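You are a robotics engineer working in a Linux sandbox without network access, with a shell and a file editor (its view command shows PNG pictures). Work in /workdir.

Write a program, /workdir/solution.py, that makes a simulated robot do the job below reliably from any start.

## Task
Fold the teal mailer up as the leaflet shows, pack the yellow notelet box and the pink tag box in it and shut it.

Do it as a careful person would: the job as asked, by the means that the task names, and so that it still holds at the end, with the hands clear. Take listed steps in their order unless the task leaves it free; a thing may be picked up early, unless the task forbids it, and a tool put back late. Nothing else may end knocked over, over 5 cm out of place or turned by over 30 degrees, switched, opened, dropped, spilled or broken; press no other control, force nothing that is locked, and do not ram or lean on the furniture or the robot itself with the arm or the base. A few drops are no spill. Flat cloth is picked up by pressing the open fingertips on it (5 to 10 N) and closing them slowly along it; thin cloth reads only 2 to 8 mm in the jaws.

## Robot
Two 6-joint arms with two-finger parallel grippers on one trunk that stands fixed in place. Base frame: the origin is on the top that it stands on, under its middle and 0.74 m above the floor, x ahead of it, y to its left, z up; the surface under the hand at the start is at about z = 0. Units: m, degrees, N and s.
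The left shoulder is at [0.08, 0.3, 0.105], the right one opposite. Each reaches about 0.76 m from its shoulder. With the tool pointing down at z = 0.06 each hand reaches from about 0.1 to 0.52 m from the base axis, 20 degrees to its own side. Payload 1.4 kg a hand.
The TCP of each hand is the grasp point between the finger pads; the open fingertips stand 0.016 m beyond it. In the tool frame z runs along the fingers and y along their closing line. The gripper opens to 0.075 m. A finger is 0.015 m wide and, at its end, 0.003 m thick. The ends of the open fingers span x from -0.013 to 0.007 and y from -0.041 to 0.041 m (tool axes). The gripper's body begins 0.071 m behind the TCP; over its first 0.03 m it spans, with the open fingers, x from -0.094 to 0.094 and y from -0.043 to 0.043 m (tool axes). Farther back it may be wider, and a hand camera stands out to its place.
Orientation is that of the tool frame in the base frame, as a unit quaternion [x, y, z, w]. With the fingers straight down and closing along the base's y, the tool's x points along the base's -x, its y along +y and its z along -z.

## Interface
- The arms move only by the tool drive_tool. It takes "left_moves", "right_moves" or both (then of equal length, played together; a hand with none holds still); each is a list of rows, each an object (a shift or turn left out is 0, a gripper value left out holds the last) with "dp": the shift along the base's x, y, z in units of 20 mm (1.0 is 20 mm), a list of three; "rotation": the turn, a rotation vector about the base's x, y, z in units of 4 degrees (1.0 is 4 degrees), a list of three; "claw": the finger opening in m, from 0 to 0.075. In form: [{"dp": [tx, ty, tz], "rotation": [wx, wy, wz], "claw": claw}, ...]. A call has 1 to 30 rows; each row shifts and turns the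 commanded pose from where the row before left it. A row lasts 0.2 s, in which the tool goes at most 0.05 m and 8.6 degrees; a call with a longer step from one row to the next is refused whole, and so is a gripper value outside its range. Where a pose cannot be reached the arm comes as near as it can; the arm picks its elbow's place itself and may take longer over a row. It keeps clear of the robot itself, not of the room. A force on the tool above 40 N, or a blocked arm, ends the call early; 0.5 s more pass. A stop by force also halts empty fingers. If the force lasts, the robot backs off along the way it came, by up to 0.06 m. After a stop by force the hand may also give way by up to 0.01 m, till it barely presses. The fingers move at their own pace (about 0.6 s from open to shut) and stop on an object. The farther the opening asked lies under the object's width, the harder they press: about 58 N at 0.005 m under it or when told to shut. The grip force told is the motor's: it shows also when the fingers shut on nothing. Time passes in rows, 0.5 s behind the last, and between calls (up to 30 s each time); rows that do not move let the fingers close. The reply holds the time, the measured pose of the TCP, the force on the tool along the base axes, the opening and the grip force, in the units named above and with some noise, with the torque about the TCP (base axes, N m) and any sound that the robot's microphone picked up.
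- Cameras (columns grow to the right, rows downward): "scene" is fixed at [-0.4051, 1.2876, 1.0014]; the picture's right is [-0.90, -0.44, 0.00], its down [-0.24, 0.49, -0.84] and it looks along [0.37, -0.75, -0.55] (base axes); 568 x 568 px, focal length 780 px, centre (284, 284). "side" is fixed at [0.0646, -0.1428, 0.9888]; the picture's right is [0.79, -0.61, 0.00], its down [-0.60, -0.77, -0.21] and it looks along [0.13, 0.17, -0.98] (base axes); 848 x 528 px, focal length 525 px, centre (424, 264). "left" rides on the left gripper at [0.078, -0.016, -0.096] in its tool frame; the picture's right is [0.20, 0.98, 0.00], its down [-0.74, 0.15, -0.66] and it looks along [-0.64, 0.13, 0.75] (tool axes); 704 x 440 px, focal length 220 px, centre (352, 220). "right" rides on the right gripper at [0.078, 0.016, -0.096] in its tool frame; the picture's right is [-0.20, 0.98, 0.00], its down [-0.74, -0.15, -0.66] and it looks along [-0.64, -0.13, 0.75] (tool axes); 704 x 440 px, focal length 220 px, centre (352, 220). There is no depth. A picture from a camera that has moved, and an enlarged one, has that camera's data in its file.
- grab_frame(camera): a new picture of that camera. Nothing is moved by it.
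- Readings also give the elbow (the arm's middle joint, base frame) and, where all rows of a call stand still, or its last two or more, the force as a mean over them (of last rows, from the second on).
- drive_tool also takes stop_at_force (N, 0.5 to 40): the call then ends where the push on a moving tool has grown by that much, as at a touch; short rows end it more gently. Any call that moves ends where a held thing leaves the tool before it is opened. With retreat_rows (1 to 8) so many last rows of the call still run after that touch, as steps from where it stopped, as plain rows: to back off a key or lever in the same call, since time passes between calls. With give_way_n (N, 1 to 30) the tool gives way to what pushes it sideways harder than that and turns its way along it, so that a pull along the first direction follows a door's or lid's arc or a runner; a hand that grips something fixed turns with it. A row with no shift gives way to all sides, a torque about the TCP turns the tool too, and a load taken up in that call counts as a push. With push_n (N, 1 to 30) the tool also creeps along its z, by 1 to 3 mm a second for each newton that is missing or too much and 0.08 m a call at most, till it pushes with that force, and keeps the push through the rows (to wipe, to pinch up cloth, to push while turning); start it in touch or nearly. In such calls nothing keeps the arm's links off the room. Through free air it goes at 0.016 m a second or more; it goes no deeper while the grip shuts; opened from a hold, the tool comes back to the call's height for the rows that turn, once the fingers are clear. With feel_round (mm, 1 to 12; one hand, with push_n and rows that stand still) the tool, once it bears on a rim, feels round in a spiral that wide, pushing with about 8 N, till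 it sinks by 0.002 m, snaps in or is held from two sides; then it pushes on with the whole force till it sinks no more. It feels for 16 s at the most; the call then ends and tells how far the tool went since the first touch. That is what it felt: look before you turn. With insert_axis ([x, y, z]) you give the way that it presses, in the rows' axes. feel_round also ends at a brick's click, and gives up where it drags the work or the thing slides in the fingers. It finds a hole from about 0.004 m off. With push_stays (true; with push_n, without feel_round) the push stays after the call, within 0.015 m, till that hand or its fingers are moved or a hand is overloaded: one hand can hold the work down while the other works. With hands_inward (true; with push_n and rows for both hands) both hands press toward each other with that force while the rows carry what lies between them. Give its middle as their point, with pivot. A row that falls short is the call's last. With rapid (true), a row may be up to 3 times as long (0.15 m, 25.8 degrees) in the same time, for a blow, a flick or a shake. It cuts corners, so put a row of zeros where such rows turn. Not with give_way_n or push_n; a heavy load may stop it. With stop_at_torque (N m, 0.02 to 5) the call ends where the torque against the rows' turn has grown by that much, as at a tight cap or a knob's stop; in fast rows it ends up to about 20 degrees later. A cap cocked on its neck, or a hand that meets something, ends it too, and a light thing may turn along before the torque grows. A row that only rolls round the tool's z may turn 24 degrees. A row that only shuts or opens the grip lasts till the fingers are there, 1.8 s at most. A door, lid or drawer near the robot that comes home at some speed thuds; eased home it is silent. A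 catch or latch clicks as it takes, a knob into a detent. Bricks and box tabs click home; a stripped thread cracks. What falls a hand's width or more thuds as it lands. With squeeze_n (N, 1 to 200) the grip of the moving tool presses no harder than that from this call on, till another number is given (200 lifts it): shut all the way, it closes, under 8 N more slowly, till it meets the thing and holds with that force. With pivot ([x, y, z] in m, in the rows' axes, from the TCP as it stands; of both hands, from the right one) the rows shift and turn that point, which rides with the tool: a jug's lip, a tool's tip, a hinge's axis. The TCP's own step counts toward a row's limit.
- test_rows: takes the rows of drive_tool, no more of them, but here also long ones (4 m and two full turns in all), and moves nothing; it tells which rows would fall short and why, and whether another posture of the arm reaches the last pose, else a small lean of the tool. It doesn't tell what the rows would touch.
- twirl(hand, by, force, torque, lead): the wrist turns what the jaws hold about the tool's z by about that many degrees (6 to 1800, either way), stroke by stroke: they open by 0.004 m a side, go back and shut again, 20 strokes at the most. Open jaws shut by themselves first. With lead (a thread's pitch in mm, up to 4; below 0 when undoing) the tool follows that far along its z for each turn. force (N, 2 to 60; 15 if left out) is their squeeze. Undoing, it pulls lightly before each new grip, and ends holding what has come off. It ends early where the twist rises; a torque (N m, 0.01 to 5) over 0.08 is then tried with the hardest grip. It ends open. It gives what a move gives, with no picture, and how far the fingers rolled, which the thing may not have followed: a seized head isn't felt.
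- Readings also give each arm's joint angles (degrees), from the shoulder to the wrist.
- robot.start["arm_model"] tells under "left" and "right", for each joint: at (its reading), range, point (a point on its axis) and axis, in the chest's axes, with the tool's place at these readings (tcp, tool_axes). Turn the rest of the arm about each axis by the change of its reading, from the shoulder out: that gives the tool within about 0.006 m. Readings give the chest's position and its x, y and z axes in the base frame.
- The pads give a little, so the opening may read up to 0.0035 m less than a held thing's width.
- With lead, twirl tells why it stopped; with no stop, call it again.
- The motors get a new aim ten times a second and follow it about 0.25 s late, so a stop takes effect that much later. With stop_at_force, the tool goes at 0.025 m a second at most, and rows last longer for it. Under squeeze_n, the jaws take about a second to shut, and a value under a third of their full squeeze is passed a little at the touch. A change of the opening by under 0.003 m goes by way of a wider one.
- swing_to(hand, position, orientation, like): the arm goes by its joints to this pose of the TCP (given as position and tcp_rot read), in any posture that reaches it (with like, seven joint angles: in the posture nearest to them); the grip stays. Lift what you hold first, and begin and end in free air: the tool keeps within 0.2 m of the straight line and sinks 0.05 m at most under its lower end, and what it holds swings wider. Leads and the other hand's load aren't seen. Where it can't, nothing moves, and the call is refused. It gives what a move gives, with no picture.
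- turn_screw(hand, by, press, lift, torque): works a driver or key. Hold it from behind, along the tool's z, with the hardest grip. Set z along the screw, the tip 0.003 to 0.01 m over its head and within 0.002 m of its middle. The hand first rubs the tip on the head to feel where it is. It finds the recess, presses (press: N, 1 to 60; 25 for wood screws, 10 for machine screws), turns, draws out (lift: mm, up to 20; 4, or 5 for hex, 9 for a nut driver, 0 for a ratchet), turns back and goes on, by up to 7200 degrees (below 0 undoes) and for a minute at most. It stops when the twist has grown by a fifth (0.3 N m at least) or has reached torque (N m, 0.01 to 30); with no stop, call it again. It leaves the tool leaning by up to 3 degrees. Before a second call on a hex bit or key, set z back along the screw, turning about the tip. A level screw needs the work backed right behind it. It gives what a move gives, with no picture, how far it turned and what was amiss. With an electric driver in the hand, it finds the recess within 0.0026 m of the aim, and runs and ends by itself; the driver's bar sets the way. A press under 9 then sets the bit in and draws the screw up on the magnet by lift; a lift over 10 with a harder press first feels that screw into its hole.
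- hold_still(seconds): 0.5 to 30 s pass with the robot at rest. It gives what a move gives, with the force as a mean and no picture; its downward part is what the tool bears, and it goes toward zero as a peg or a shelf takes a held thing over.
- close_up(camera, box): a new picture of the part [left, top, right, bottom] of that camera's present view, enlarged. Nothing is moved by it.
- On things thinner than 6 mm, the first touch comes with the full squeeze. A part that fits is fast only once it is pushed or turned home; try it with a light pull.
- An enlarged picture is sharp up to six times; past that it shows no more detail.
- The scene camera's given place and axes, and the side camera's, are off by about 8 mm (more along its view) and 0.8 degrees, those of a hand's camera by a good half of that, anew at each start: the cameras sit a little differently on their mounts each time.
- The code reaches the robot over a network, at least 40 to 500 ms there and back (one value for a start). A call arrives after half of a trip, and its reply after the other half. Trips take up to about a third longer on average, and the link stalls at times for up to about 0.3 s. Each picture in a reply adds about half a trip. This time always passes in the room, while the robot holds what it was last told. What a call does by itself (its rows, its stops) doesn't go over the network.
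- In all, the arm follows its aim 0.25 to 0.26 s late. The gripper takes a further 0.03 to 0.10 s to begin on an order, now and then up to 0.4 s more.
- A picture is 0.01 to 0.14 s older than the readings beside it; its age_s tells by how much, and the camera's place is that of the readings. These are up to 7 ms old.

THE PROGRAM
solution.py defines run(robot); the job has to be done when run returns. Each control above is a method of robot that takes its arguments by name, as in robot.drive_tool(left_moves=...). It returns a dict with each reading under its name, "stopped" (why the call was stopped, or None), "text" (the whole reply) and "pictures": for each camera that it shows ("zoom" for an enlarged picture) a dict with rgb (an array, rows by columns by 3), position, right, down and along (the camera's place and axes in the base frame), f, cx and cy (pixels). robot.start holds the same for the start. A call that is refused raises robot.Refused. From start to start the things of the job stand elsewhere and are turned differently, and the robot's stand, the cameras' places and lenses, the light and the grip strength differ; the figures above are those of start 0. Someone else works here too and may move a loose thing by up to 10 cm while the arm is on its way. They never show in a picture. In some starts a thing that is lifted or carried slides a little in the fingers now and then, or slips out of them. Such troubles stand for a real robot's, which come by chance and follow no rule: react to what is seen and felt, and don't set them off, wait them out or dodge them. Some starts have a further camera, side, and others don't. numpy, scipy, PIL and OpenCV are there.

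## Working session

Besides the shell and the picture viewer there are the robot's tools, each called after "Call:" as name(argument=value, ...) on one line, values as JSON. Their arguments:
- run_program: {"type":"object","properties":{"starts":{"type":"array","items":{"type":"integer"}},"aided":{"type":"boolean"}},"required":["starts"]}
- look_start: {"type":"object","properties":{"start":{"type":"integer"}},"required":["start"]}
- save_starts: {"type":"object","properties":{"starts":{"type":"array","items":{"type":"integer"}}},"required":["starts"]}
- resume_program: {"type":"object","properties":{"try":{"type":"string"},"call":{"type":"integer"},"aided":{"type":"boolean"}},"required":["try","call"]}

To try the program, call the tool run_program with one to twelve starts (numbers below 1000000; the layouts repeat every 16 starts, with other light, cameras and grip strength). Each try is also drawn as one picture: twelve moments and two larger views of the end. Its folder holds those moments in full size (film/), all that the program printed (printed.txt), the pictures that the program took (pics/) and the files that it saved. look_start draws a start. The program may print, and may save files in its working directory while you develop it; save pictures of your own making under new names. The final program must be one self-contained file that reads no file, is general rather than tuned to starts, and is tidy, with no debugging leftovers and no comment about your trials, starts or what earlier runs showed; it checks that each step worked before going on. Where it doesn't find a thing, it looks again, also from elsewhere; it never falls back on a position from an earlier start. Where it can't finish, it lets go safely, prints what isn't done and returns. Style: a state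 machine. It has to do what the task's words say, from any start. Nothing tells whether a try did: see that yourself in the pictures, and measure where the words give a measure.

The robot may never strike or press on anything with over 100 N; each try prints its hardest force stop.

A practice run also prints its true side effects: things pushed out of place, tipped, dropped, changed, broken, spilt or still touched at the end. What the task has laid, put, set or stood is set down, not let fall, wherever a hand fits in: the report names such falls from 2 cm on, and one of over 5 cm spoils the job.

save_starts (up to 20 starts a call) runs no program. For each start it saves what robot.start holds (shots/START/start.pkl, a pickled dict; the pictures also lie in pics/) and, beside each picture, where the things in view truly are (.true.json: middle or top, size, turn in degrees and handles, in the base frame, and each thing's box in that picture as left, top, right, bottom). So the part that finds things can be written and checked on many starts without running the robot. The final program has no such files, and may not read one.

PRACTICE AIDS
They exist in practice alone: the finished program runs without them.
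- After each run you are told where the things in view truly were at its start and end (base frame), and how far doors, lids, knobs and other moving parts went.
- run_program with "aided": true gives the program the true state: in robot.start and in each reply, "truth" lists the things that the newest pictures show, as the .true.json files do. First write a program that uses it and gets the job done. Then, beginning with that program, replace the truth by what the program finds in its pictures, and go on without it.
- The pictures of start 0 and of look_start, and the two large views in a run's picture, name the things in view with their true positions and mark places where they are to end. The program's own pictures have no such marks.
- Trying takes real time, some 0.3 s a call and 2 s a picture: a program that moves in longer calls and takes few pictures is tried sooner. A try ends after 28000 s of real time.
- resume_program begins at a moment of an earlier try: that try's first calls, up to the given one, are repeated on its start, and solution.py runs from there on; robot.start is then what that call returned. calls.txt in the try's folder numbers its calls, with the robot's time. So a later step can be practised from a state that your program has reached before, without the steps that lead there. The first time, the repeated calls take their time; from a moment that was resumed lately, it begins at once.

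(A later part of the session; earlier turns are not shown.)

```bash
cd /workdir; cat src/a_base.py src/b_arm.py src/c_mailer.py
```

```text
import re

import cv2
import numpy as np
from scipy.ndimage import map_coordinates
from scipy.spatial.transform import Rotation

HANDS = ("left", "right")
MM = 0.001
EX, EY, EZ = np.eye(3)


class Trouble(Exception):
    """A step could not be done."""


# ---------------------------------------------------------------- geometry

def unit(v):
    v = np.asarray(v, float)
    return v / (np.linalg.norm(v) + 1e-12)


def spin(axis, angle):
    """Rotation about a unit axis, the angle in radians."""
    x, y, z = axis
    c, s = np.cos(angle), np.sin(angle)
    t = 1 - c
    return np.array([[t * x * x + c, t * x * y - s * z, t * x * z + s * y],
                     [t * x * y + s * z, t * y * y + c, t * y * z - s * x],
                     [t * x * z - s * y, t * y * z + s * x, t * z * z + c]])


def turn(axis, degrees):
    return spin(axis, np.radians(degrees))


def exp_rot(v):
    return spin(unit(v), np.linalg.norm(v))


def log_rot(R):
    v = 0.5 * np.array([R[2, 1] - R[1, 2], R[0, 2] - R[2, 0], R[1, 0] - R[0, 1]])
    s, c = np.linalg.norm(v), 0.5 * (np.trace(R) - 1)
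    if c < -0.99:
        return Rotation.from_matrix(R).as_rotvec()
    return v if s < 1e-9 else v * np.arctan2(s, c) / s


def pose(p=(0, 0, 0), R=np.eye(3)):
    T = np.eye(4)
    T[:3, :3], T[:3, 3] = R, p
    return T


def inverse(T):
    return pose(-T[:3, :3].T @ T[:3, 3], T[:3, :3].T)


def carry(T, points):
    return np.asarray(points) @ T[:3, :3].T + T[:3, 3]


def flat_pose(x, y, yaw):
    """A pose on the table, the yaw in radians."""
    return pose((x, y, 0), spin(EZ, yaw))


def yaw_of(T):
    return np.arctan2(T[1, 0], T[0, 0])


def gap(A, B):
    """Shift and rotation vector that lead from pose A to pose B."""
    return np.r_[B[:3, 3] - A[:3, 3], log_rot(B[:3, :3] @ A[:3, :3].T)]


def blend(A, B, share):
    g = gap(A, B) * share
    return pose(A[:3, 3] + g[:3], exp_rot(g[3:]) @ A[:3, :3])


def shifted(T, d):
    return pose(T[:3, 3] + d, T[:3, :3])


def cross(a, b):
    """Cross product over the last axis."""
    return np.stack([a[..., 1] * b[..., 2] - a[..., 2] * b[..., 1],
                     a[..., 2] * b[..., 0] - a[..., 0] * b[..., 2],
                     a[..., 0] * b[..., 1] - a[..., 1] * b[..., 0]], -1)


def camera_pose(picture):
    R = np.stack([picture["right"], picture["down"], picture["along"]], 1)
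    U, _, V = np.linalg.svd(R)
    return pose(picture["position"], U @ V)


def project(picture, X):
    """Pixels of points given in the camera's frame."""
    z = np.maximum(X[..., 2], 1e-3)
    return np.stack([picture["cx"] + picture["f"] * X[..., 0] / z,
                     picture["cy"] + picture["f"] * X[..., 1] / z], -1)


# ---------------------------------------------------------------- arms

JOINTS = [0, 1, 3, 4, 5, 6]
WIDE = 0.075
TIP = 0.016                                  # fingertips beyond the TCP
STIFFNESS = np.array([80.0, 80.0, 80.0, 10.0, 10.0, 10.0])
TIP_POINT = np.array([-0.0015, 0, TIP])
PALM_EDGE = np.array([0.006, 0, -0.071])
FRICTION = np.radians([0.55, 0.9, 1.1, 1.3, 1.25, 1.25])

# What the readings miss: joint offsets, base shift, sag, backlash and the camera's mount.
OFFSET, BASE, SAG, LASH, MOUNT = slice(0, 6), slice(6, 9), slice(9, 15), slice(15, 21), slice(21, 27)
ERROR_SPREAD = np.r_[np.radians([1.5, 1.0, 1.0, 3.0, 2.0, 2.5]), [0.012] * 3,
                     np.radians([0.001, 0.05, 0.1, 0.5, 0.5, 0.5]), np.radians([0.08] * 6),
                     [0.003] * 3, np.radians([0.5] * 3)]
ERROR_MEAN = np.r_[np.zeros(9), np.radians([0, 0.02, 0.0, 0.5, 0.6, 0.3]),
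                   -np.radians([0.1, 0.03, 0.05, 0.15, 0.17, 0.25]), np.zeros(6)]


class Arm:
    """Kinematics of one arm, as read and as it truly stands."""

    load = np.zeros((0, 4))                  # balls that fill what the hand carries, in the tool's frame
    needs = -1.0                             # the opening below which it has lost what it grips

    def __init__(self, start, hand):
        model, chest = start["arm_model"][hand], np.array(start["chest position"])
        self.hand = hand
        self.zero = np.radians(model["at"])[JOINTS]
        self.limits = np.radians(model["range"])[JOINTS]
        self.points = np.array(model["point"])[JOINTS] + chest
        self.axes = np.array([unit(a) for a in np.array(model["axis"])[JOINTS]])
        U, _, V = np.linalg.svd(np.array(model["tool_axes"]).T)
        self.tool = pose(np.array(model["tcp"]) + chest, U @ V)
        self.foot = self.points[0] * [1, 1, 0]
        self.error = ERROR_MEAN.copy()
        self.heading = np.zeros(6)           # which way each joint last went, -1 to 1
        self.command = None
        self.claw = start[hand + "_grip_width"]
        self.q = self.aim = self.zero.copy()
        self.read(start)
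        self.mount = inverse(self.chain(self.q)[0]) @ camera_pose(start["pictures"][hand])

    def read(self, reply):
        h = self.hand
        q = np.radians(reply[h + "_joint angles"])[JOINTS]
        self.q = q
        self.width = reply[h + "_grip_width"]
        self.force = np.array(reply[h + "_contact_force"])

    def chain(self, q):
        """The tool's pose, and a point and the axis of each joint."""
        R, t = np.eye(3), np.zeros(3)
        points, axes = np.empty((6, 3)), np.empty((6, 3))
        for j, angle in enumerate(q - self.zero):
            points[j], axes[j] = R @ self.points[j] + t, R @ self.axes[j]
            R = R @ spin(self.axes[j], angle)
            t = points[j] - R @ self.points[j]
        return pose(t, R) @ self.tool, points, axes

    def weight(self, q):
        """Rough gravity torque at each joint."""
        T, P, A = self.chain(q)
        centres = np.array([P[0], (P[1] + P[2]) / 2, (P[2] + P[3]) / 2, P[4], P[5], carry(T, (-0.04, 0, -0.09))])
        loads = -9.81 * np.array([0, 1.2, 1.0, 0.45, 0.4, 0.6])
        total = np.cumsum(loads[::-1])[::-1]
        lever = np.cumsum((centres * loads[:, None])[::-1], 0)[::-1] - P * total[:, None]
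        return A[:, 0] * lever[:, 1] - A[:, 1] * lever[:, 0]

    def bend(self, q, heading):
        e = self.error
        return e[OFFSET] + e[SAG] * self.weight(q) + e[LASH] * heading

    def true_pose(self, q=None, heading=None):
        q = self.q if q is None else q
        heading = self.heading if heading is None else heading
        return shifted(self.chain(q + self.bend(q, heading))[0], self.error[BASE])

    def true_mount(self):
        e = self.error[MOUNT]
        return self.mount @ pose(e[:3], exp_rot(e[3:]))

    def solve(self, goal, q):
        """Joint angles near q for a pose as read, and what is left of the miss."""
        q = q.copy()
        for _ in range(40):
            T, P, A = self.chain(q)
            miss = gap(T, goal)
            if np.abs(miss).max() < 2e-5:
                break
            J = np.vstack([cross(A, T[:3, 3] - P).T, A.T])
            step = np.linalg.solve(J.T @ J + 1e-6 * np.eye(6), J.T @ miss)
            q += step * min(1, 0.4 / np.abs(step).max())
        return q, np.abs(miss).max()

    def seed(self, goal):
        """A posture with the elbow up from which to solve for a pose."""
        wrist = carry(goal, (-0.044, 0, -0.17)) - self.foot
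        return np.r_[np.arctan2(wrist[1], wrist[0]) * self.axes[0, 2], np.radians([15, 95, 55, 90, 0])]

    def reach(self, goal, q=None):
        """Readings at which the tool truly stands at the goal, and the miss."""
        q = self.seed(goal) if q is None else q + self.error[OFFSET]
        bent, miss = self.solve(shifted(goal, -self.error[BASE]), q)
        bent[5] = (bent[5] + np.pi) % (2 * np.pi) - np.pi
        return bent - self.bend(bent - self.error[OFFSET], 0), miss

    def sweep(self, first, last, speed=0.035, swivel=7.0):
        """True poses, one a row, along which the joints turn evenly between two postures."""
        rough = [self.true_pose(q, 0) for q in np.linspace(first, last, 7)]
        steps = 6 * np.array([gap(a, b) for a, b in zip(rough, rough[1:])])
        n = int(max(np.linalg.norm(steps[:, :3], axis=1).max() / speed,
                    np.degrees(np.linalg.norm(steps[:, 3:], axis=1).max()) / swivel)) + 1
        return [self.true_pose(q, 0) for q in np.linspace(first, last, n + 1)[1:]]

    def torques(self, q, force, point=TIP_POINT):
        """Joint torques that make this point of the tool push with this force."""
        T, P, A = self.chain(q)
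        return cross(A, carry(T, point) - P) @ force

    def slack(self, q):
        """Degrees to the nearest end of a joint's range."""
        return np.degrees(np.minimum(q - self.limits[:, 0], self.limits[:, 1] - q).min())


class Body:
    """Drives both arms along true poses, leading each joint by its friction."""

    def __init__(self, robot):
        self.robot = robot
        self.arms = {h: Arm(robot.start, h) for h in HANDS}
        self.reply = robot.start
        self.clicks = 0

    def take(self, reply):
        self.reply = reply
        self.clicks += str(reply.get("heard", "")).count("click")
        for arm in self.arms.values():
            before = arm.q
            arm.read(reply)
            if arm.command is None:
                arm.heading = np.clip(arm.heading + (arm.q - before) / np.radians(0.3), -1, 1)
        return reply

    def where(self, hand):
        return self.arms[hand].true_pose()

    def swing(self, hand, goal):
        arm = self.arms[hand]
        q, _ = arm.reach(goal)
        T = arm.chain(q)[0]
        arm.command = None
        self.take(self.robot.swing_to(hand=hand, position=T[:3, 3].tolist(),
                                      orientation=Rotation.from_matrix(T[:3, :3]).as_quat().tolist(),
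                                      like=np.insert(np.degrees(q), 2, 0).tolist()))
        arm.command, arm.aim = T, q

    def lead(self, hand, path, pushes, point):
        """For each true pose: the pose to command, the way the joints go and the angles they aim at."""
        arm = self.arms[hand]
        q, heading, plan = arm.q, arm.heading, []
        for T, push in zip(path, pushes):
            goal, miss = arm.reach(T, q)
            if miss > 1e-3:
                raise Trouble(f"the {hand} hand cannot reach")
            heading = np.clip(heading + (goal - q) / np.radians(0.15), -1, 1)
            q = goal
            aim = q + (FRICTION - arm.error[LASH]) * heading + arm.torques(q, push, point) / STIFFNESS
            aim = np.clip(aim, arm.limits[:, 0] + 0.01, arm.limits[:, 1] - 0.01)
            plan.append((arm.chain(aim)[0], heading, aim))
        return plan

    def play(self, plans, claws, first):
        """Sends the plans from a step on. Returns why they ended early, or None, and the step reached."""
        rows, states, origins = {h: [] for h in plans}, {h: [] for h in plans}, []
        last = {h: self.arms[h].command for h in plans}
        for k in range(first, len(next(iter(plans.values())))):
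            steps = {h: gap(last[h], plans[h][k][0]) for h in plans}
            parts = max(int(max(np.linalg.norm(s[:3]) / 0.048, np.linalg.norm(s[3:]) / 0.147)) + 1
                        for s in steps.values())
            for hand, step in steps.items():
                row = {"dp": (step[:3] / parts / 0.02).tolist(),
                       "rotation": (np.degrees(step[3:]) / parts / 4).tolist()}
                if hand in claws:
                    row["claw"] = self.arms[hand].claw = float(np.clip(claws[hand][k], 0, WIDE))
                state = plans[hand][k]
                rows[hand] += [row] * parts
                states[hand] += [(blend(last[hand], state[0], (i + 1) / parts),) + state[1:] for i in range(parts)]
                last[hand] = state[0]
            origins += [k] * parts
        total = len(origins)
        size = -(-total // -(-total // 30))
        for row in range(0, total, size):
            reply = self.take(self.robot.drive_tool(**{h + "_moves": r[row:row + size] for h, r in rows.items()}))
            for hand in plans:
                arm = self.arms[hand]
                arm.command, arm.heading, arm.aim = states[hand][min(row + size, total) - 1]
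            why = reply["stopped"] or next((f"{k}: {reply[k]}" for k in reply if "out of reach" in k), None)
            if why:
                for hand in HANDS if reply["stopped"] else plans:
                    arm = self.arms[hand]
                    arm.command, arm.aim = arm.chain(arm.q)[0], arm.q
                number = re.search(r"row (\d+)", why)
                return why, origins[min(row + int(number[1]) - 1 if number else row, total - 1)]
        return None, None

    def follow(self, paths, claws, pushes, still=0, point=TIP_POINT):
        """Runs lists of true poses, one pose a row. Returns why it ended early, or None.

        Card that gives way between the jaws looks to the robot like a loss; then both hands go on.
        """
        count = max(len(path) for path in paths.values()) + still

        def padded(rows):
            return list(rows) + [rows[-1]] * (count - len(rows))

        plans = {h: self.lead(h, padded(path), padded(np.atleast_2d(pushes.get(h, np.zeros(3)))), point)
                 for h, path in paths.items()}
        claws = {h: padded(np.atleast_1d(claw)) for h, claw in claws.items()}
        idle = {h: [(arm.command, arm.heading, arm.aim)] * count for h, arm in self.arms.items()
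                if h not in paths and arm.command is not None}
        step = 0
        for _ in range(6):
            why, step = self.play(plans, claws, step)
            lost = [h for h, arm in self.arms.items() if arm.width < arm.needs]
            if lost:
                return f"the {lost[0]} hand lost its grip"
            if not why or "left the tool" not in why:
                break
            plans.update(idle)
        return why

    @staticmethod
    def line(here, goals, speed, swivel=6.0):
        """Poses along straight lines through the goals; speed in m and swivel in degrees a row."""
        path = []
        for goal in goals:
            g = gap(here, goal)
            n = int(max(np.linalg.norm(g[:3]) / speed, np.degrees(np.linalg.norm(g[3:])) / swivel)) + 1
            path += [blend(here, goal, (k + 1) / n) for k in range(n)]
            here = goal
        return path

    def picture(self, camera):
        return self.robot.grab_frame(camera=camera)["pictures"][camera]



# ---------------------------------------------------------------- the mailer
# Its frame lies on the table under the middle of its floor: x along the front wall, y toward the lid.
# A side is -1 (left) or 1 (right), an end -1 (front) or 1 (back). Its measures are in mm.

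CARD = 3.0
END_FOLD, SIDE_FOLD, EAR_FOLD, WING_FOLD = 56.5, 88.3, 85.0, 77.0
RIM_FOLD, LINER_FOLD, LINER_EDGE = 146.4, 153.1, 208.8
LID_FOLD, TUCK_FOLD = 114.4, 224.0
SIDES = ENDS = (-1, 1)
WALL_NAME = {-1: "front wall", 1: "back wall"}
SIDE_NAME = {-1: "left", 1: "right"}


def ear_name(side, end):
    return f"{SIDE_NAME[side]} {WALL_NAME[end].split()[0]} ear"


def strip_names(side):
    return [f"{SIDE_NAME[side]} {part}" for part in ("outer wall", "wall top", "inner wall")]


def wing_name(side):
    return f"{SIDE_NAME[side]} lid wing"


class Panel:
    """A piece of the blank. It lies outward of its fold and turns up about it."""

    def __init__(self, parent, outward, fold, corners):
        corners = np.array(corners, float)
        following = np.roll(corners, -1, 0)
        if np.sum(corners[:, 0] * following[:, 1] - corners[:, 1] * following[:, 0]) < 0:
            corners = corners[::-1]
        self.parent, self.corners = parent, corners * MM
        self.axis = np.cross(outward, EZ)
        self.pivot = (fold * outward + CARD / 2 * EZ) * MM


def cut_blank():
    def mirrored(half, axis):
        flip = (-1, 1) if axis == 0 else (1, -1)
        return np.vstack([half, np.array(half)[::-1] * flip])

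    wall = [(85.3, END_FOLD), (85.3, LID_FOLD)]
    notch = [(10.7, LID_FOLD), (7.6, 106.8), (2.5, 104.0)]
    ear = [(EAR_FOLD, 59.5), (133, 59.8), (137, 63.9), (137, 96.6), (112.3, 110.3), (EAR_FOLD, 112.3)]
    wing = [(WING_FOLD, 117), (84.6, 118.7), (91.3, 121.7), (101.3, 128.7), (113, 142.8), (125.7, 162.8),
            (125.7, 200.3), (WING_FOLD, 217.6)]
    tuck = [(72.5, TUCK_FOLD), (72.5, 252), (70.8, 261), (66, 268.8), (58.5, 273.7), (50, 275.5)]
    strip = [(SIDE_FOLD, [(SIDE_FOLD, END_FOLD), (93.6, 57.8), (RIM_FOLD, 57.8)]),
             (RIM_FOLD, [(RIM_FOLD, 53.5), (LINER_FOLD, 53.5)]),
             (LINER_FOLD, [(LINER_FOLD, 53.3), (LINER_EDGE, 50.8)])]
    panels = {"floor": Panel(None, EY, 0, mirrored([(SIDE_FOLD, -END_FOLD), (SIDE_FOLD, END_FOLD)], 0)),
              "front wall": Panel("floor", -EY, END_FOLD, mirrored(wall + notch, 0) * (1, -1)),
              "back wall": Panel("floor", EY, END_FOLD, mirrored(wall, 0)),
              "lid": Panel("back wall", EY, LID_FOLD, mirrored([(77.5, LID_FOLD), (77.5, TUCK_FOLD)], 0)),
              "tuck flap": Panel("lid", EY, TUCK_FOLD, mirrored(tuck, 0))}
    for side in SIDES:
        for end in ENDS:
            panels[ear_name(side, end)] = Panel(WALL_NAME[end], side * EX, EAR_FOLD, np.array(ear) * (side, end))
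        panels[wing_name(side)] = Panel("lid", side * EX, WING_FOLD, np.array(wing) * (side, 1))
        parent = "floor"
        for name, (fold, half) in zip(strip_names(side), strip):
            panels[name] = Panel(parent, side * EX, fold, mirrored(half, 1) * (side, 1))
            parent = name
    return panels


PANELS = cut_blank()


def about(name, angle):
    """The motion of turning by an angle about a panel's fold."""
    panel = PANELS[name]
    R = turn(panel.axis, angle)
    return pose(panel.pivot - R @ panel.pivot, R)


def panel_poses(folds):
    """Where each panel has gone from its place in the flat blank, for fold angles in degrees.

    The floor's own angle is that by which it is tipped up about its front edge.
    """
    poses = {"floor": about("front wall", -folds.get("floor", 0))}
    for name, panel in PANELS.items():
        if panel.parent:
            poses[name] = poses[panel.parent] @ about(name, folds.get(name, 0))
    return poses
```

```bash
cd /workdir; cat src/d_room.py src/f_hands.py
```

```text
# ---------------------------------------------------------------- clearance

FINGER_BALLS = np.array([(-1, 1, 12, 5), (-4, 3, -8, 8), (-18, 3, -6, 5), (-4, 7, -32, 9), (-22, 7, -26, 9),
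                         (-39, 7, -28, 7), (-6, 11, -57, 12), (-32, 11, -55, 12), (-58, 11, -52, 11),
                         (-85, 11, -63, 11)]) * MM
PALM_BALLS = np.array([(x, y, -81, 13) for x in (-86, -59, -32, -6) for y in (-30, 0, 30)] +
                      [(-44, 0, z, 31) for z in (-115, -145)] + [(5, 0, -114, 10), (42, 0, -110, 14)]) * MM
FINGERS = 2 * len(FINGER_BALLS)
HAND = FINGERS + len(PALM_BALLS) + 1
UPPER_ARM = slice(HAND, HAND + 6)
LINK_RADIUS = 0.046
WRIST_BALLS = np.array([(37, 9, 33), (0, -2, 32), (-30, -16, 25)]) * MM
POST_FOOT, POST_TOP = np.array([-0.007, -0.002, 0.098]), np.array([-0.147, 0, 0.5])
POST_DRUMS = (0.063, 0.054), (0.041, 0.098)  # radius and height
POLE_RADIUS = 0.032
ARM_DRUM, ARM_PLATE = (0.04, 0.166), (0.05, 0.117, 0.045)
UNREACHABLE = -1.0
DETOURS = (0, 0, 40), (0, 0, 90), (-40, 0, 15), (-60, 0, 60), (0, 0, 150)


def hull(arm, q, opening, camera=0.026):
    """Balls (x, y, z, radius) that fill fingers, palm, camera, links and what is carried."""
    T, P, A = arm.chain(q)
    finger = FINGER_BALLS + (0, opening / 2, 0, 0)
    hand = np.vstack([finger, finger * (1, -1, 1, 1), PALM_BALLS, np.r_[arm.mount[:3, 3], camera]])
    hand[:, :3] = carry(T, hand[:, :3])
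    links = np.vstack([np.linspace(P[1], P[2], 6), np.linspace(P[2], P[3], 7), (P[3] + P[4]) / 2])
    wrist = P[4] + WRIST_BALLS[:, :2] @ [A[4], unit(P[3] - P[4] - 0.04 * A[4])]
    return np.vstack([hand, np.c_[links, np.full(len(links), LINK_RADIUS)], np.c_[wrist, WRIST_BALLS[:, 2]],
                      np.c_[carry(T, arm.load[:, :3]), arm.load[:, 3]]])


def ball_gap(a, b):
    return (np.linalg.norm(a[:, None, :3] - b[None, :, :3], axis=2) - a[:, None, 3] - b[None, :, 3]).min()


def drum_gap(balls, foot, radius, height):
    aside = np.linalg.norm(balls[:, :2] - foot[:2], axis=1) - radius
    return (np.hypot(np.maximum(aside, 0), np.maximum(balls[:, 2] - height, 0)) - balls[:, 3]).min()


def post_gap(balls):
    pole = POST_TOP - POST_FOOT
    d = balls[:, :3] - POST_FOOT
    d -= np.clip(d @ pole / (pole @ pole), 0, 2)[:, None] * pole
    return min([(np.linalg.norm(d, axis=1) - POLE_RADIUS - balls[:, 3]).min()] +
               [drum_gap(balls, POST_FOOT, *drum) for drum in POST_DRUMS])


def base_gap(balls, foot):
    d = np.maximum(np.abs(balls[:, :3] - foot) - ARM_PLATE, 0)
    return min((np.linalg.norm(d, axis=1) - balls[:, 3]).min(), drum_gap(balls, foot, *ARM_DRUM))


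def plate_gap(balls, T, corners, thickness):
    """Gap to a plate whose underside has these corners in the plane z = 0 of the pose T."""
    X = carry(inverse(T), balls[:, :3])
    sides = np.roll(corners, -1, 0) - corners
    d = X[:, None, :2] - corners
    along = np.clip((d * sides).sum(2) / ((sides * sides).sum(1) + 1e-12), 0, 1)
    aside = np.linalg.norm(d - along[..., None] * sides, axis=2).min(1)
    level = (d[..., 1] < 0) != (d[..., 1] < sides[:, 1])
    inside = (level & (d[..., 0] < d[..., 1] * sides[:, 0] / (sides[:, 1] + 1e-15))).sum(1) % 2 == 1
    over = np.maximum(np.abs(X[:, 2] - thickness / 2) - thickness / 2, 0)
    return (np.hypot(np.where(inside, 0, aside), over) - balls[:, 3]).min()


class Stance:
    """An arm at one pose: the space it truly fills, and that which the robot's own guard reckons with."""

    def __init__(self, arm, q, opening, force=np.zeros(3)):
        told = q + arm.torques(q, force) / STIFFNESS
        self.arm, self.q = arm, q
        self.true = hull(arm, q + arm.bend(q, 0), opening, 0.016) + np.r_[arm.error[BASE], 0]
        self.told = hull(arm, told, opening)
        self.slack = min(arm.slack(q), arm.slack(told))

    def own_gap(self):
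        """The least gap to the table, the post, the arms' bases and the joints' ends (a degree for 3 mm)."""
        foot = self.arm.foot
        gaps = [3 * MM * (self.slack - 1), (self.true[FINGERS:, 2] - self.true[FINGERS:, 3]).min()]
        for balls in (self.true, self.told):
            gaps += [post_gap(balls), base_gap(balls[:HAND], foot), base_gap(balls[:HAND], foot * (1, -1, 1))]
        gaps.append(ball_gap(self.told[:HAND], self.told[UPPER_ARM]) - 0.003)
        return min(gaps)

    def gap_to(self, other):
        return min(ball_gap(self.true, other.true), ball_gap(self.told, other.told))


class Room:
    """Knows what stands where, and finds free ways for the hands."""

    def __init__(self, body):
        self.body = body
        self.plates = {}                     # name: (pose, corners, thickness)

    def stances(self, hand, poses, opening, force=np.zeros(3)):
        """The arm at each of the poses, or None if one is out of reach."""
        arm, q, found = self.body.arms[hand], None, []
        for T in poses:
            q, miss = arm.reach(T, q)
            if miss > 1e-3:
                return None
            found.append(Stance(arm, q, opening, force))
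        return found

    def now(self, hand):
        arm = self.body.arms[hand]
        stance = Stance(arm, arm.q, arm.width)
        stance.told = hull(arm, arm.aim, arm.width)
        return stance

    def gap(self, stances, plates=(), others=()):
        """The least gap of the stances to the robot, to the plates and to the other arm's stances."""
        if stances is None:
            return UNREACHABLE
        balls = np.vstack([s.true for s in stances])
        return min([s.own_gap() for s in stances] + [plate_gap(balls, *plate) for plate in plates] +
                   [s.gap_to(o) for s in stances for o in others])

    def way(self, hand, goal, opening, plates):
        """Poses that lead to the goal, as clear of everything as can be, and their least gap."""
        arm, start = self.body.arms[hand], self.body.where(hand)
        other = [self.now(partner(hand))]
        first, (last, miss) = arm.q, arm.reach(goal)
        if miss > 1e-3:
            raise Trouble(f"the {hand} hand cannot reach")

        def least(qs):
            return self.gap([Stance(arm, q, opening) for q in qs], plates, other)

        def beside(T, shift):
            q, miss = arm.reach(shifted(T, np.array(shift) * MM))
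            return [np.clip(q, arm.limits[:, 0] + 0.05, arm.limits[:, 1] - 0.05)] if miss < 1e-3 else []

        enough = min(0.012, least([first]) - 0.002, least([last]) - 0.002)
        rest = [arm.reach(rest_pose(arm))[0]]
        routes = [[]]
        for shift in DETOURS:
            up, down = beside(start, shift), beside(goal, shift)
            routes += [down, up, up + down]
        routes += [rest] + [beside(start, shift) + rest + beside(goal, shift) for shift in DETOURS[1:]]
        best = None
        for route in routes:
            knots = [first] + route + [last]
            qs = np.vstack([np.linspace(a, b, int(np.abs(b - a).max() / 0.09) + 3) for a, b in zip(knots, knots[1:])])
            found = least(qs), knots
            if best is None or found[0] > best[0]:
                best = found
            if found[0] >= enough:
                break
        return [T for a, b in zip(best[1], best[1][1:]) for T in arm.sweep(a, b)], best[0]


def partner(hand):
    return HANDS[1 - HANDS.index(hand)]


def facing(along, x_axis):
    """The tool's orientation from the way its fingers point and the side its camera is on."""
    z = unit(along)
    x = unit(x_axis - z * np.dot(x_axis, z))
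    return np.stack([x, np.cross(z, x), z], 1)


def rest_pose(arm):
    out = EX
    return pose(arm.foot + 0.2 * out + 0.19 * EZ, facing(0.55 * out - EZ, -out))


# ---------------------------------------------------------------- hand moves in the mailer's frame

def sin(degrees):
    return np.sin(np.radians(degrees))


def cos(degrees):
    return np.cos(np.radians(degrees))


def tool(side, tilt=0, lean=0, roll=0, yaw=0):
    """A hand that comes from one side, its camera outward and its jaws closing along y.

    Roll turns the camera to the front; tilt takes the wrist out to that side, lean takes it to the front.
    """
    return (turn(EZ, yaw) @ turn(EX, lean) @ turn(EY, side * tilt) @ turn(EZ, -side * roll) @
            facing(-EZ, side * EX))


def at(point, R, toward=None, opening=0.0):
    """The pose that puts the fingertips at a point (mm), or the tip of the finger that lies toward a direction."""
    offset = TIP_POINT if toward is None else TIP_POINT + EY * np.sign(R[:, 1] @ toward) * opening / 2
    return pose(np.array(point, float) * MM - R @ offset + 0.005 * abs(R[2, 0]) * EZ, R)


def grip_on(u, v, way, flip=1):
    """The pose that pinches the flat blank at a point (mm), the wrist lying that way (degrees) from it."""
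    back = np.array([cos(way), sin(way), 0])
    R = facing(-back, flip * np.cross(EZ, back))
    return pose(np.array([u, v, CARD / 2]) * MM - R @ TIP_POINT, R)


def between(rows, count):
    """Rows of numbers with that many steps from each to the next."""
    rows = np.array(rows, float)
    return np.vstack([np.linspace(a, b, count + 1)[1:] for a, b in zip(rows, rows[1:])])


def best_of(options, score):
    """The option with the highest score, and that score."""
    scores = [score(option) for option in options]
    return options[int(np.argmax(scores))], max(scores)


class Hands:
    """Moves the hands round the mailer, whose place and folds it keeps."""

    def __init__(self, robot):
        self.robot = robot
        self.body = Body(robot)
        self.room = Room(self.body)
        self.place = np.eye(4)
        self.folds = {name: 0.0 for name in PANELS}

    def card(self, folds=None, place=None, names=PANELS):
        """The mailer's panels as plates."""
        poses = panel_poses(self.folds if folds is None else {**self.folds, **folds})
        place = self.place if place is None else place
        return [(place @ poses[name], PANELS[name].corners, CARD * MM) for name in names]

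    def things(self):
        return list(self.room.plates.values())

    def stances(self, hand, poses, opening=0.0, force=(0, 0, 0), place=None):
        place = self.place if place is None else place
        return self.room.stances(hand, [place @ T for T in poses], opening, place[:3, :3] @ force)

    def here(self, hand):
        return inverse(self.place) @ self.body.where(hand)

    def tip(self, hand, toward=None):
        """Where the fingertips are (mm), or the tip of the finger that lies toward a direction."""
        T = self.here(hand)
        return (T[:3, 3] - at((0, 0, 0), T[:3, :3], toward, self.body.arms[hand].claw)[:3, 3]) / MM

    def run(self, paths, claws=None, pushes=None, still=0, leeway=0.0, point=TIP_POINT):
        """Runs poses, and forces to push with, given in the mailer's frame. It may end a leeway (m) short."""
        why = self.body.follow({h: [self.place @ T for T in path] for h, path in paths.items()}, claws or {},
                               {h: np.array(f, float) @ self.place[:3, :3].T for h, f in (pushes or {}).items()},
                               still, point)
        if why:
            self.note(why)
        if why and any(np.linalg.norm(gap(self.here(h), path[-1])[:3]) > leeway for h, path in paths.items()):
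            raise Trouble(why)

    def trace(self, hand, poses, claw=None, push=None, **options):
        self.run({hand: poses}, None if claw is None else {hand: claw}, None if push is None else {hand: push},
                 **options)

    def slide(self, hand, *goals, speed=0.015, **options):
        self.trace(hand, self.body.line(self.here(hand), goals, speed), **options)

    def travel(self, hand, goal, claw=None):
        """Goes to a pose by a way that is clear of everything."""
        arm = self.body.arms[hand]
        opening = max(arm.width, claw or 0)
        path, _ = self.room.way(hand, self.place @ goal, opening, self.things() + self.card())
        self.trace(hand, [inverse(self.place) @ T for T in path], claw)

    def rest(self, hand):
        arm = self.body.arms[hand]
        if np.abs(gap(self.body.where(hand), rest_pose(arm))).max() > 0.03:
            self.travel(hand, inverse(self.place) @ rest_pose(arm))
        if np.abs((arm.aim - arm.q) / FRICTION).max() > 1.8:
            self.body.swing(hand, rest_pose(arm))

    def leave(self, hand, *shifts, claw=None):
        self.withdraw(hand, *(shifts or [(0, 0, 50)]), claw=claw)
        self.rest(hand)

    def press(self, hand, T, force, claw, height=0.04):
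        """Comes down on a pose from above and keeps pressing there."""
        self.travel(hand, shifted(T, height * EZ), claw)
        heights = np.r_[np.arange(height - 0.012, 0.012, -0.012), 0.012, 0.012, 0.009, 0.006, 0.003, np.zeros(5)]
        shares = np.r_[np.zeros(len(heights) - 4), 0.25, 0.5, 0.75, 1]
        self.trace(hand, [shifted(T, z * EZ) for z in heights], push=np.outer(shares, -force * EZ))

    def withdraw(self, hand, *shifts, claw=None):
        """Stops pushing, and leaves by these shifts (mm)."""
        T = self.here(hand)
        self.body.arms[hand].needs = Arm.needs
        goals = [shifted(T, d * MM) for d in np.cumsum(np.array(shifts, float), 0)]
        self.trace(hand, [T] * (2 if claw is None else 4) + self.body.line(T, goals, 0.015), claw, leeway=0.03)

    def wait(self, seconds):
        self.body.take(self.robot.hold_still(seconds=seconds))
```

```bash
cd /workdir; cat src/g_walls.py src/h_sides.py
```

```text
# ---------------------------------------------------------------- flaps and walls

HOLD = 14.0                                  # N with which a hand holds the card down
BITE = 6.0                                   # N with which a finger bears on an edge to lift it
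ROOMY = 0.02                                 # a gap beyond which more is no better
TIGHT = 0.003                                # the least gap that is dared
WORK_PLACE = flat_pose(0.25, 0, -np.pi / 2)
TALL = ("lid", "tuck flap", wing_name(-1), wing_name(1))
HAND_AT = dict(zip(SIDES, HANDS))


class Flap:
    """A panel's fold at one place along it, as the panel that bears it stands. Its measures are in mm."""

    def __init__(self, name, along, length, folds=None):
        panel = PANELS[name]
        T = panel_poses(folds or {})[panel.parent]
        self.name, self.length = name, length
        self.out, self.up = T[:3, :3] @ np.cross(EZ, panel.axis), T[:3, 2]
        self.side = int(np.sign(self.out[0]))
        self.fold = carry(T, panel.pivot * (1, 1, 0) + along * MM * np.abs(panel.axis)) / MM

    def radial(self, angle):
        return self.out * cos(angle) + self.up * sin(angle)

    def point(self, angle, radius):
        return self.fold + radius * self.radial(angle)

    def pad(self, angle, radius, roll):
        """The open jaws, the outer pad at the flap's edge."""
        return at(self.point(angle, radius), tool(self.side, 7, 0, roll), self.out, 0.06)

    def sweep(self, steps, orient, count=4):
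        """Poses and forces of the shut fingers, from rows of angle, share of the length, force and a setting."""
        steps = between(steps, count)
        return ([at(self.point(a, share * self.length), orient(setting)) for a, share, _, setting in steps],
                [force * self.radial(a + 90) for a, _, force, _ in steps])

    def plough(self, roll, lean=0, under=0, count=4):
        """Goes under the flap's lifted edge and folds it right over."""
        return self.sweep([(14 - under, 1.3, 0, 25), (2 - under, 1.25, 0, 25), (5 - under, 0.92, 1, 25),
                           (20, 0.8, 2, 25), (45, 0.82, 2, 22), (70, 0.85, 2, 18), (95, 0.75, 2, 14),
                           (120, 0.72, 2, 12), (145, 0.72, 3, 10), (168, 0.72, 3, 10)],
                          lambda tilt: tool(self.side, tilt, lean, roll), count)


class Walls(Hands):
    """Raises the front and back walls and folds their ears in."""

    def lift_edge(self, hand, flap, roll, top):
        """Bears on a flat flap's edge with a pad and takes it up by friction. Tells whether it held."""
        def pad(angle, radius, z):
            return shifted(flap.pad(angle, radius, roll), z * MM * EZ)

        def reached():
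            return self.tip(hand, flap.out) - flap.fold

        self.press(hand, pad(0, flap.length + 9, -2), 2, 0.06)
        self.trace(hand, [pad(0, flap.length + d, -1) for d in (6, 4, 2, 0, 0, 0)], still=1,
                   push=np.outer([0.3, 0.5, 0.7, 0.9, 1, 1], -BITE * flap.out) - EZ)
        radius, table = reached() @ flap.out, reached()[2]
        self.note(f"seat {radius:.1f} {table:.1f}", hand)
        angles = np.r_[0, 1, 2:12:2, 12:top:3, top]
        self.trace(hand, [pad(a, radius, table) for a in angles], still=1,
                   push=[min(2, 0.6 + a / 3) * flap.radial(a + 90) - BITE * flap.radial(a - 5) for a in angles])
        held = np.hypot(reached() @ flap.out, reached()[2]) > radius - 14
        self.note(f"lifted {held}", hand)
        self.trace(hand, [pad(a, radius + 4, table) for a in np.linspace(top, 25, 6)] + [pad(25, radius + 25, 0)] * 2)
        return held

    def fold_over(self, hand, flap, sweep, seconds):
        """Pushes a flap over, holds it there and lets it spring back."""
        poses, forces = sweep
        self.trace(hand, poses, push=forces)
        self.wait(seconds)
        self.note("over", hand)
        self.trace(hand, poses[:len(poses) // 2:-2])

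    def handle_plan(self):
        """The back ear that is easiest to fold as the blank lies, with the hands' roles and turns."""
        def work(option):
            hand, side, roll = option
            flap = Flap(ear_name(side, 1), 80, 52)
            poses, forces = flap.plough(roll, count=1)
            parts = [self.stances(hand, [flap.pad(0, 61, roll)], 0.06),
                     self.stances(hand, [flap.pad(a, 52, roll) for a in (0, 70)], 0.06, -BITE * flap.out),
                     self.stances(hand, poses, 0, -2 * flap.out),
                     self.stances(hand, [self.ear_grip(side, 155, 0)], 0.05)]
            return None if None in parts else sum(parts, [])

        plans = []
        for option in [(hand, side, roll) for hand in HANDS for side in SIDES for roll in (90, -90)]:
            taken, side = work(option), option[1]
            if taken:
                holds = [at((-side * u, 82, 2), tool(-side, tilt, 0, roll)) for u in (70, 45) for tilt in (0, 15, 30)
                         for roll in (90, -90, 0)]
                hold, room = best_of(holds, lambda T: min(ROOMY, self.room.gap(
                    self.stances(partner(option[0]), [T], 0, -HOLD * EZ), self.things(), taken)))
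                plans.append((min(room, self.room.gap(taken, self.things())), option, hold))
        return max(plans, key=lambda plan: plan[0], default=(UNREACHABLE, None, None))

    def fold_handle(self):
        room, (hand, side, roll), hold = self.handle_plan()
        self.note(f"plan {hand} {side} {roll} room {room * 1000:.0f}")
        flap = Flap(ear_name(side, 1), 80, 52)
        self.rest(hand)
        self.press(partner(hand), hold, HOLD, 0.0)
        if self.lift_edge(hand, flap, roll, 70):
            sweep = flap.plough(roll)
            self.slide(hand, sweep[0][0], claw=0.0, still=2)
            self.fold_over(hand, flap, sweep, 1)
        self.leave(hand, (side * 8, 0, 35))
        self.leave(partner(hand))
        return hand, side

    def ear_grip(self, side, way, wall, ear=90):
        """The pinch on a back ear, at these angles of the wall and the ear."""
        name = ear_name(side, 1)
        G = grip_on(side * (100 if way > 145 else 115), 86, 90 - side * (way - 90), -side)
        return panel_poses({name: ear, "back wall": wall})[name] @ G

    def pinch(self, hand, T, opening=0.05):
        """Comes along the fingers to a pose and shuts them on the card."""
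        self.travel(hand, shifted(T, -0.06 * T[:3, 2]), opening)
        self.slide(hand, T, still=1)
        self.trace(hand, [T] * 5, np.linspace(0.8 * opening, 0, 5), still=2)
        self.note(f"grip {self.body.arms[hand].width}", hand)
        self.body.arms[hand].needs = 0.0008

    def let_go(self, hand, opening=0.04):
        self.leave(hand, -60 * self.here(hand)[:3, 2], claw=opening)

    def drag(self, hand, G, goal):
        """Takes the mailer to a place by the grip G."""
        places = self.body.line(self.place, [goal], 0.01, 3)
        self.trace(hand, [inverse(self.place) @ place @ G for place in places], still=1)
        self.place = goal

    def raise_walls(self, hand, side):
        """By the back ear, raises the back wall and tips the floor up against the held front wall."""
        def grip(wall, floor=0):
            return about("front wall", -floor) @ self.ear_grip(side, 155, wall - floor)

        self.pinch(hand, grip(0))
        self.trace(hand, [grip(a) for a in range(0, 41, 4)], push=-3 * EZ)
        self.note("raised", hand)
        self.drag(hand, grip(40), WORK_PLACE)
        self.note("dragged", hand)
        other = partner(hand)
        self.trace(hand, [grip(a) for a in (37, 34, 31, 30)], push=-4 * EZ)
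        self.folds["back wall"] = 30
        flap = Flap(ear_name(-side, 1), 84, 52, self.folds)
        sweep = flap.plough(90, 15, 11)
        self.travel(other, sweep[0][0], 0.0)
        self.fold_over(other, flap, sweep, 1)
        self.folds[flap.name] = 95
        self.withdraw(other, (-side * 15, -20, 35))
        self.note("second ear", hand)
        self.trace(hand, [grip(a) for a in (33, 36, 40)], push=-3 * EZ)
        self.press(other, at((-side * 100, -92, 2), tool(-side, 15, 20, -35)), HOLD, 0.0)
        self.trace(hand, [grip(max(40, a + 15), a) for a in np.arange(0, 76, 2.5)], push=-2 * EZ)
        self.note("tipped", hand)
        self.wait(12)
        self.trace(hand, [grip(a + 15 + (72 - a) * 0.8, a) for a in np.arange(72, 38, -3)])
        self.folds.update({"floor": 39, "front wall": 39, "back wall": 41})
        self.leave(other, (0, -12, 35))
        self.trace(hand, [grip(80, a) for a in np.arange(36, -1, -3)], push=-4 * EZ)
        self.note("down", hand)
        self.wait(10)
        self.trace(hand, [grip(a) for a in range(80, 43, -4)], push=-2 * EZ)
        self.folds.update({"floor": 0, "back wall": 44})
        self.let_go(hand)

    def hold_floor(self, side, u=38, v=0):
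        """The hand of that side stands on the floor with both fingers."""
        self.press(HAND_AT[side], at((side * u, v, 2), tool(side, 25)), 18, 0.04, 0.05)

    def crease_front(self, side):
        """Folds the front wall so far over that it stays upright."""
        hand, flap = HAND_AT[side], Flap("front wall", side * 58, 58)
        sweep = flap.sweep([(22, 1.35, 0, 0), (12, 1.2, 0, 0), (18, 0.9, 1, 0), (50, 0.85, 2, 0.2), (75, 0.8, 3, 0.45),
                            (100, 0.78, 3, 0.7), (122, 0.78, 4, 0.9), (141, 0.78, 4, 1)],
                           lambda s: tool(side, 14 + 17 * s, 22 - 7 * s, 5 - 30 * s))
        self.travel(hand, sweep[0][0], 0.0)
        self.fold_over(hand, flap, sweep, 20)
        self.folds["front wall"] = 88
        self.withdraw(hand, (0, -12, 35))

    def fold_front_ear(self, side):
        """Pushes low down, where the wall does not give way."""
        hand, flap = HAND_AT[side], Flap(ear_name(side, -1), -69, 52, self.folds)
        sweep = flap.sweep([(-50, 0.9, 0, -10), (-20, 0.75, 0, 0), (10, 0.75, 1, 10), (40, 0.75, 1, 40), (70, 0.75, 1, 70),
                            (100, 0.75, 1, 100), (130, 0.75, 1, 130), (150, 0.75, 1, 150)],
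                           lambda a: tool(side, np.interp(a, (0, 60), (15, 28)), np.interp(a, (10, 130), (43, 0)), 85))
        self.travel(hand, sweep[0][0], 0.0)
        self.fold_over(hand, flap, sweep, 3)
        self.folds[flap.name] = 90
        self.withdraw(hand, (side * 15, 0, 5), (side * 15, 0, 50))

    def nudge_front(self, side):
        """Stands the front wall up again after the ears have pulled it outward."""
        hand, flap = HAND_AT[side], Flap("front wall", side * 50, 58)
        sweep = flap.sweep([(45, 1.2, 0, 0), (40, 0.95, 0, 0), (55, 0.8, 0, 0), (75, 0.75, 1, 0), (92, 0.75, 1.5, 0)],
                           lambda _: tool(side, 24, 24, -10))
        self.travel(hand, sweep[0][0], 0.0)
        self.fold_over(hand, flap, sweep, 3)
        self.folds["front wall"] = 88
        self.withdraw(hand, (0, -12, 0), (0, -5, 35))

    def lift_strip(self, side):
        flap = Flap(strip_names(side)[2], 0, LINER_EDGE - LINER_FOLD + 3)
        flap.fold -= 3 * flap.out
        self.lift_edge(HAND_AT[side], flap, 90, 75)
        self.withdraw(HAND_AT[side], (0, 0, 40))


# ---------------------------------------------------------------- side walls

def rocked(side, angle):
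    """The motion that lifts this side of the mailer about the other side's lower edge."""
    pivot = -side * SIDE_FOLD * MM * EX
    R = turn(EY, -side * angle)
    return pose(pivot - R @ pivot, R)


def wall_grip(side, inward=0.0, z=17):
    """The jaws astride a side wall, leaning so that the palm is just over it."""
    return at((side * (85 - inward), 28, z), tool(side, 0, 51, 90))


class Sides(Walls):
    """Rolls the side strips over the ears."""

    def hold_back_wall(self, side):
        """By its ear on this side, stands the back wall up and bears on the floor. Returns the grip."""
        hand, wall = HAND_AT[side], self.folds["back wall"]
        self.pinch(hand, self.ear_grip(side, 135, wall))
        angles = np.r_[np.arange(wall, 86, 3), 86, 86, 86]
        grips = [self.ear_grip(side, 135, a, np.interp(a, (wall, 86), (90, 87))) for a in angles]
        self.trace(hand, grips, push=np.outer(np.interp(angles, (wall, 86), (3, 6)), -EZ))
        self.folds["back wall"] = 88
        return grips[-1]

    def roll_path(self, side, count=4):
        """Poses, openings and forces with which one finger rolls the strip over and the other comes to back it."""
        outer, top, inner = strip_names(side)
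        poses, claws, forces = [], [], []
        # the angles of the outer wall, its top and the inner wall, the way out along it, tilt, opening and force
        for angle, rim, liner, reach, tilt, claw, force in between(
                [(5, 0, 0, 195, 42, 0, 0), (18, 3, 3, 195, 42, 0, 1), (40, 7, 6, 190, 38, 0, 1), (65, 7, 6, 186, 28, 10, 1),
                 (88, 10, 8, 182, 28, 45, 2), (92, 30, 10, 180, 28, 55, 3), (92, 75, 10, 184, 28, 58, 2),
                 (92, 95, 20, 189, 24, 58, 3), (92, 95, 40, 194, 14, 48, 2), (91, 93, 56, 200, 3, 39, 1)], count):
            T = panel_poses({outer: angle, top: rim, inner: liner})[inner]
            lean = np.interp(angle, (15, 85), (-8, 50))
            point = carry(T, np.array([side * reach, np.interp(angle, (15, 85), (5, 26)), 0]) * MM) / MM
            poses.append(at(point, tool(side, tilt, lean, 90), -side * EX, claw * MM))
            claws.append(claw * MM)
            forces.append(force * T[:3, 2])
        return poses, claws, forces

    def roll_strip(self, side, grip, release):
        """The other hand rocks the mailer by its grip, so that a finger gets under the strip."""
        hand, holder = HAND_AT[side], HAND_AT[-side]
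        poses, claws, forces = self.roll_path(side)
        clicks = self.body.clicks
        under = tool(side, 42, -8, 90)
        self.travel(hand, at((side * 228, 5, 14), under), 0.0)
        self.trace(holder, [rocked(side, a) @ grip for a in (2, 4, 6, 8, 10, 10)], push=-2 * EZ)
        self.note("rocked", holder)
        self.slide(hand, at((side * 195, 5, 10), under), speed=0.01)
        self.trace(holder, [rocked(side, a) @ grip for a in (8, 6, 4, 2, 0, 0)], push=np.outer((2, 3, 4, 5, 7, 7), -EZ))
        self.note("under", hand)
        self.trace(hand, poses[:28], claws[:28], forces[:28])
        self.note("curled", hand)
        release()
        self.note("released", hand)
        openings = np.array([36, 34, 28, 22, 16, 10, 4, 0])
        self.trace(hand, poses[28:] + [wall_grip(side, max(0, w - 10) / 2) for w in openings],
                     np.r_[claws[28:], openings * MM], np.r_[forces[28:], np.zeros((len(openings), 3))], still=3)
        self.note(f"shut {self.body.arms[hand].width}", hand)
        snug = self.body.arms[hand].width + 0.0007
        for force in (24, 27):
            if self.body.clicks > clicks:
                break
            self.trace(hand, [wall_grip(side)] * 5, [0.013] * 2 + [snug] * 3)
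            self.trace(hand, [wall_grip(side, z=z) for z in (15, 13, 11, 9, 9, 9, 9, 9)], still=2, point=PALM_EDGE,
                       push=np.outer((0.1, 0.2, 0.3, 0.4, 0.6, 0.8, 1, 1), -force * EZ))
            self.note(f"pressed {self.body.arms[hand].width}", hand)
        self.trace(hand, [wall_grip(side, z=13)] * 4, [snug] * 3 + [0], still=2)
        self.folds.update(zip(strip_names(side), (90, 81, 98)))

    def leave_wall(self, side):
        self.leave(HAND_AT[side], (0, -20, 35), (0, -15, 35), claw=0.034)
```

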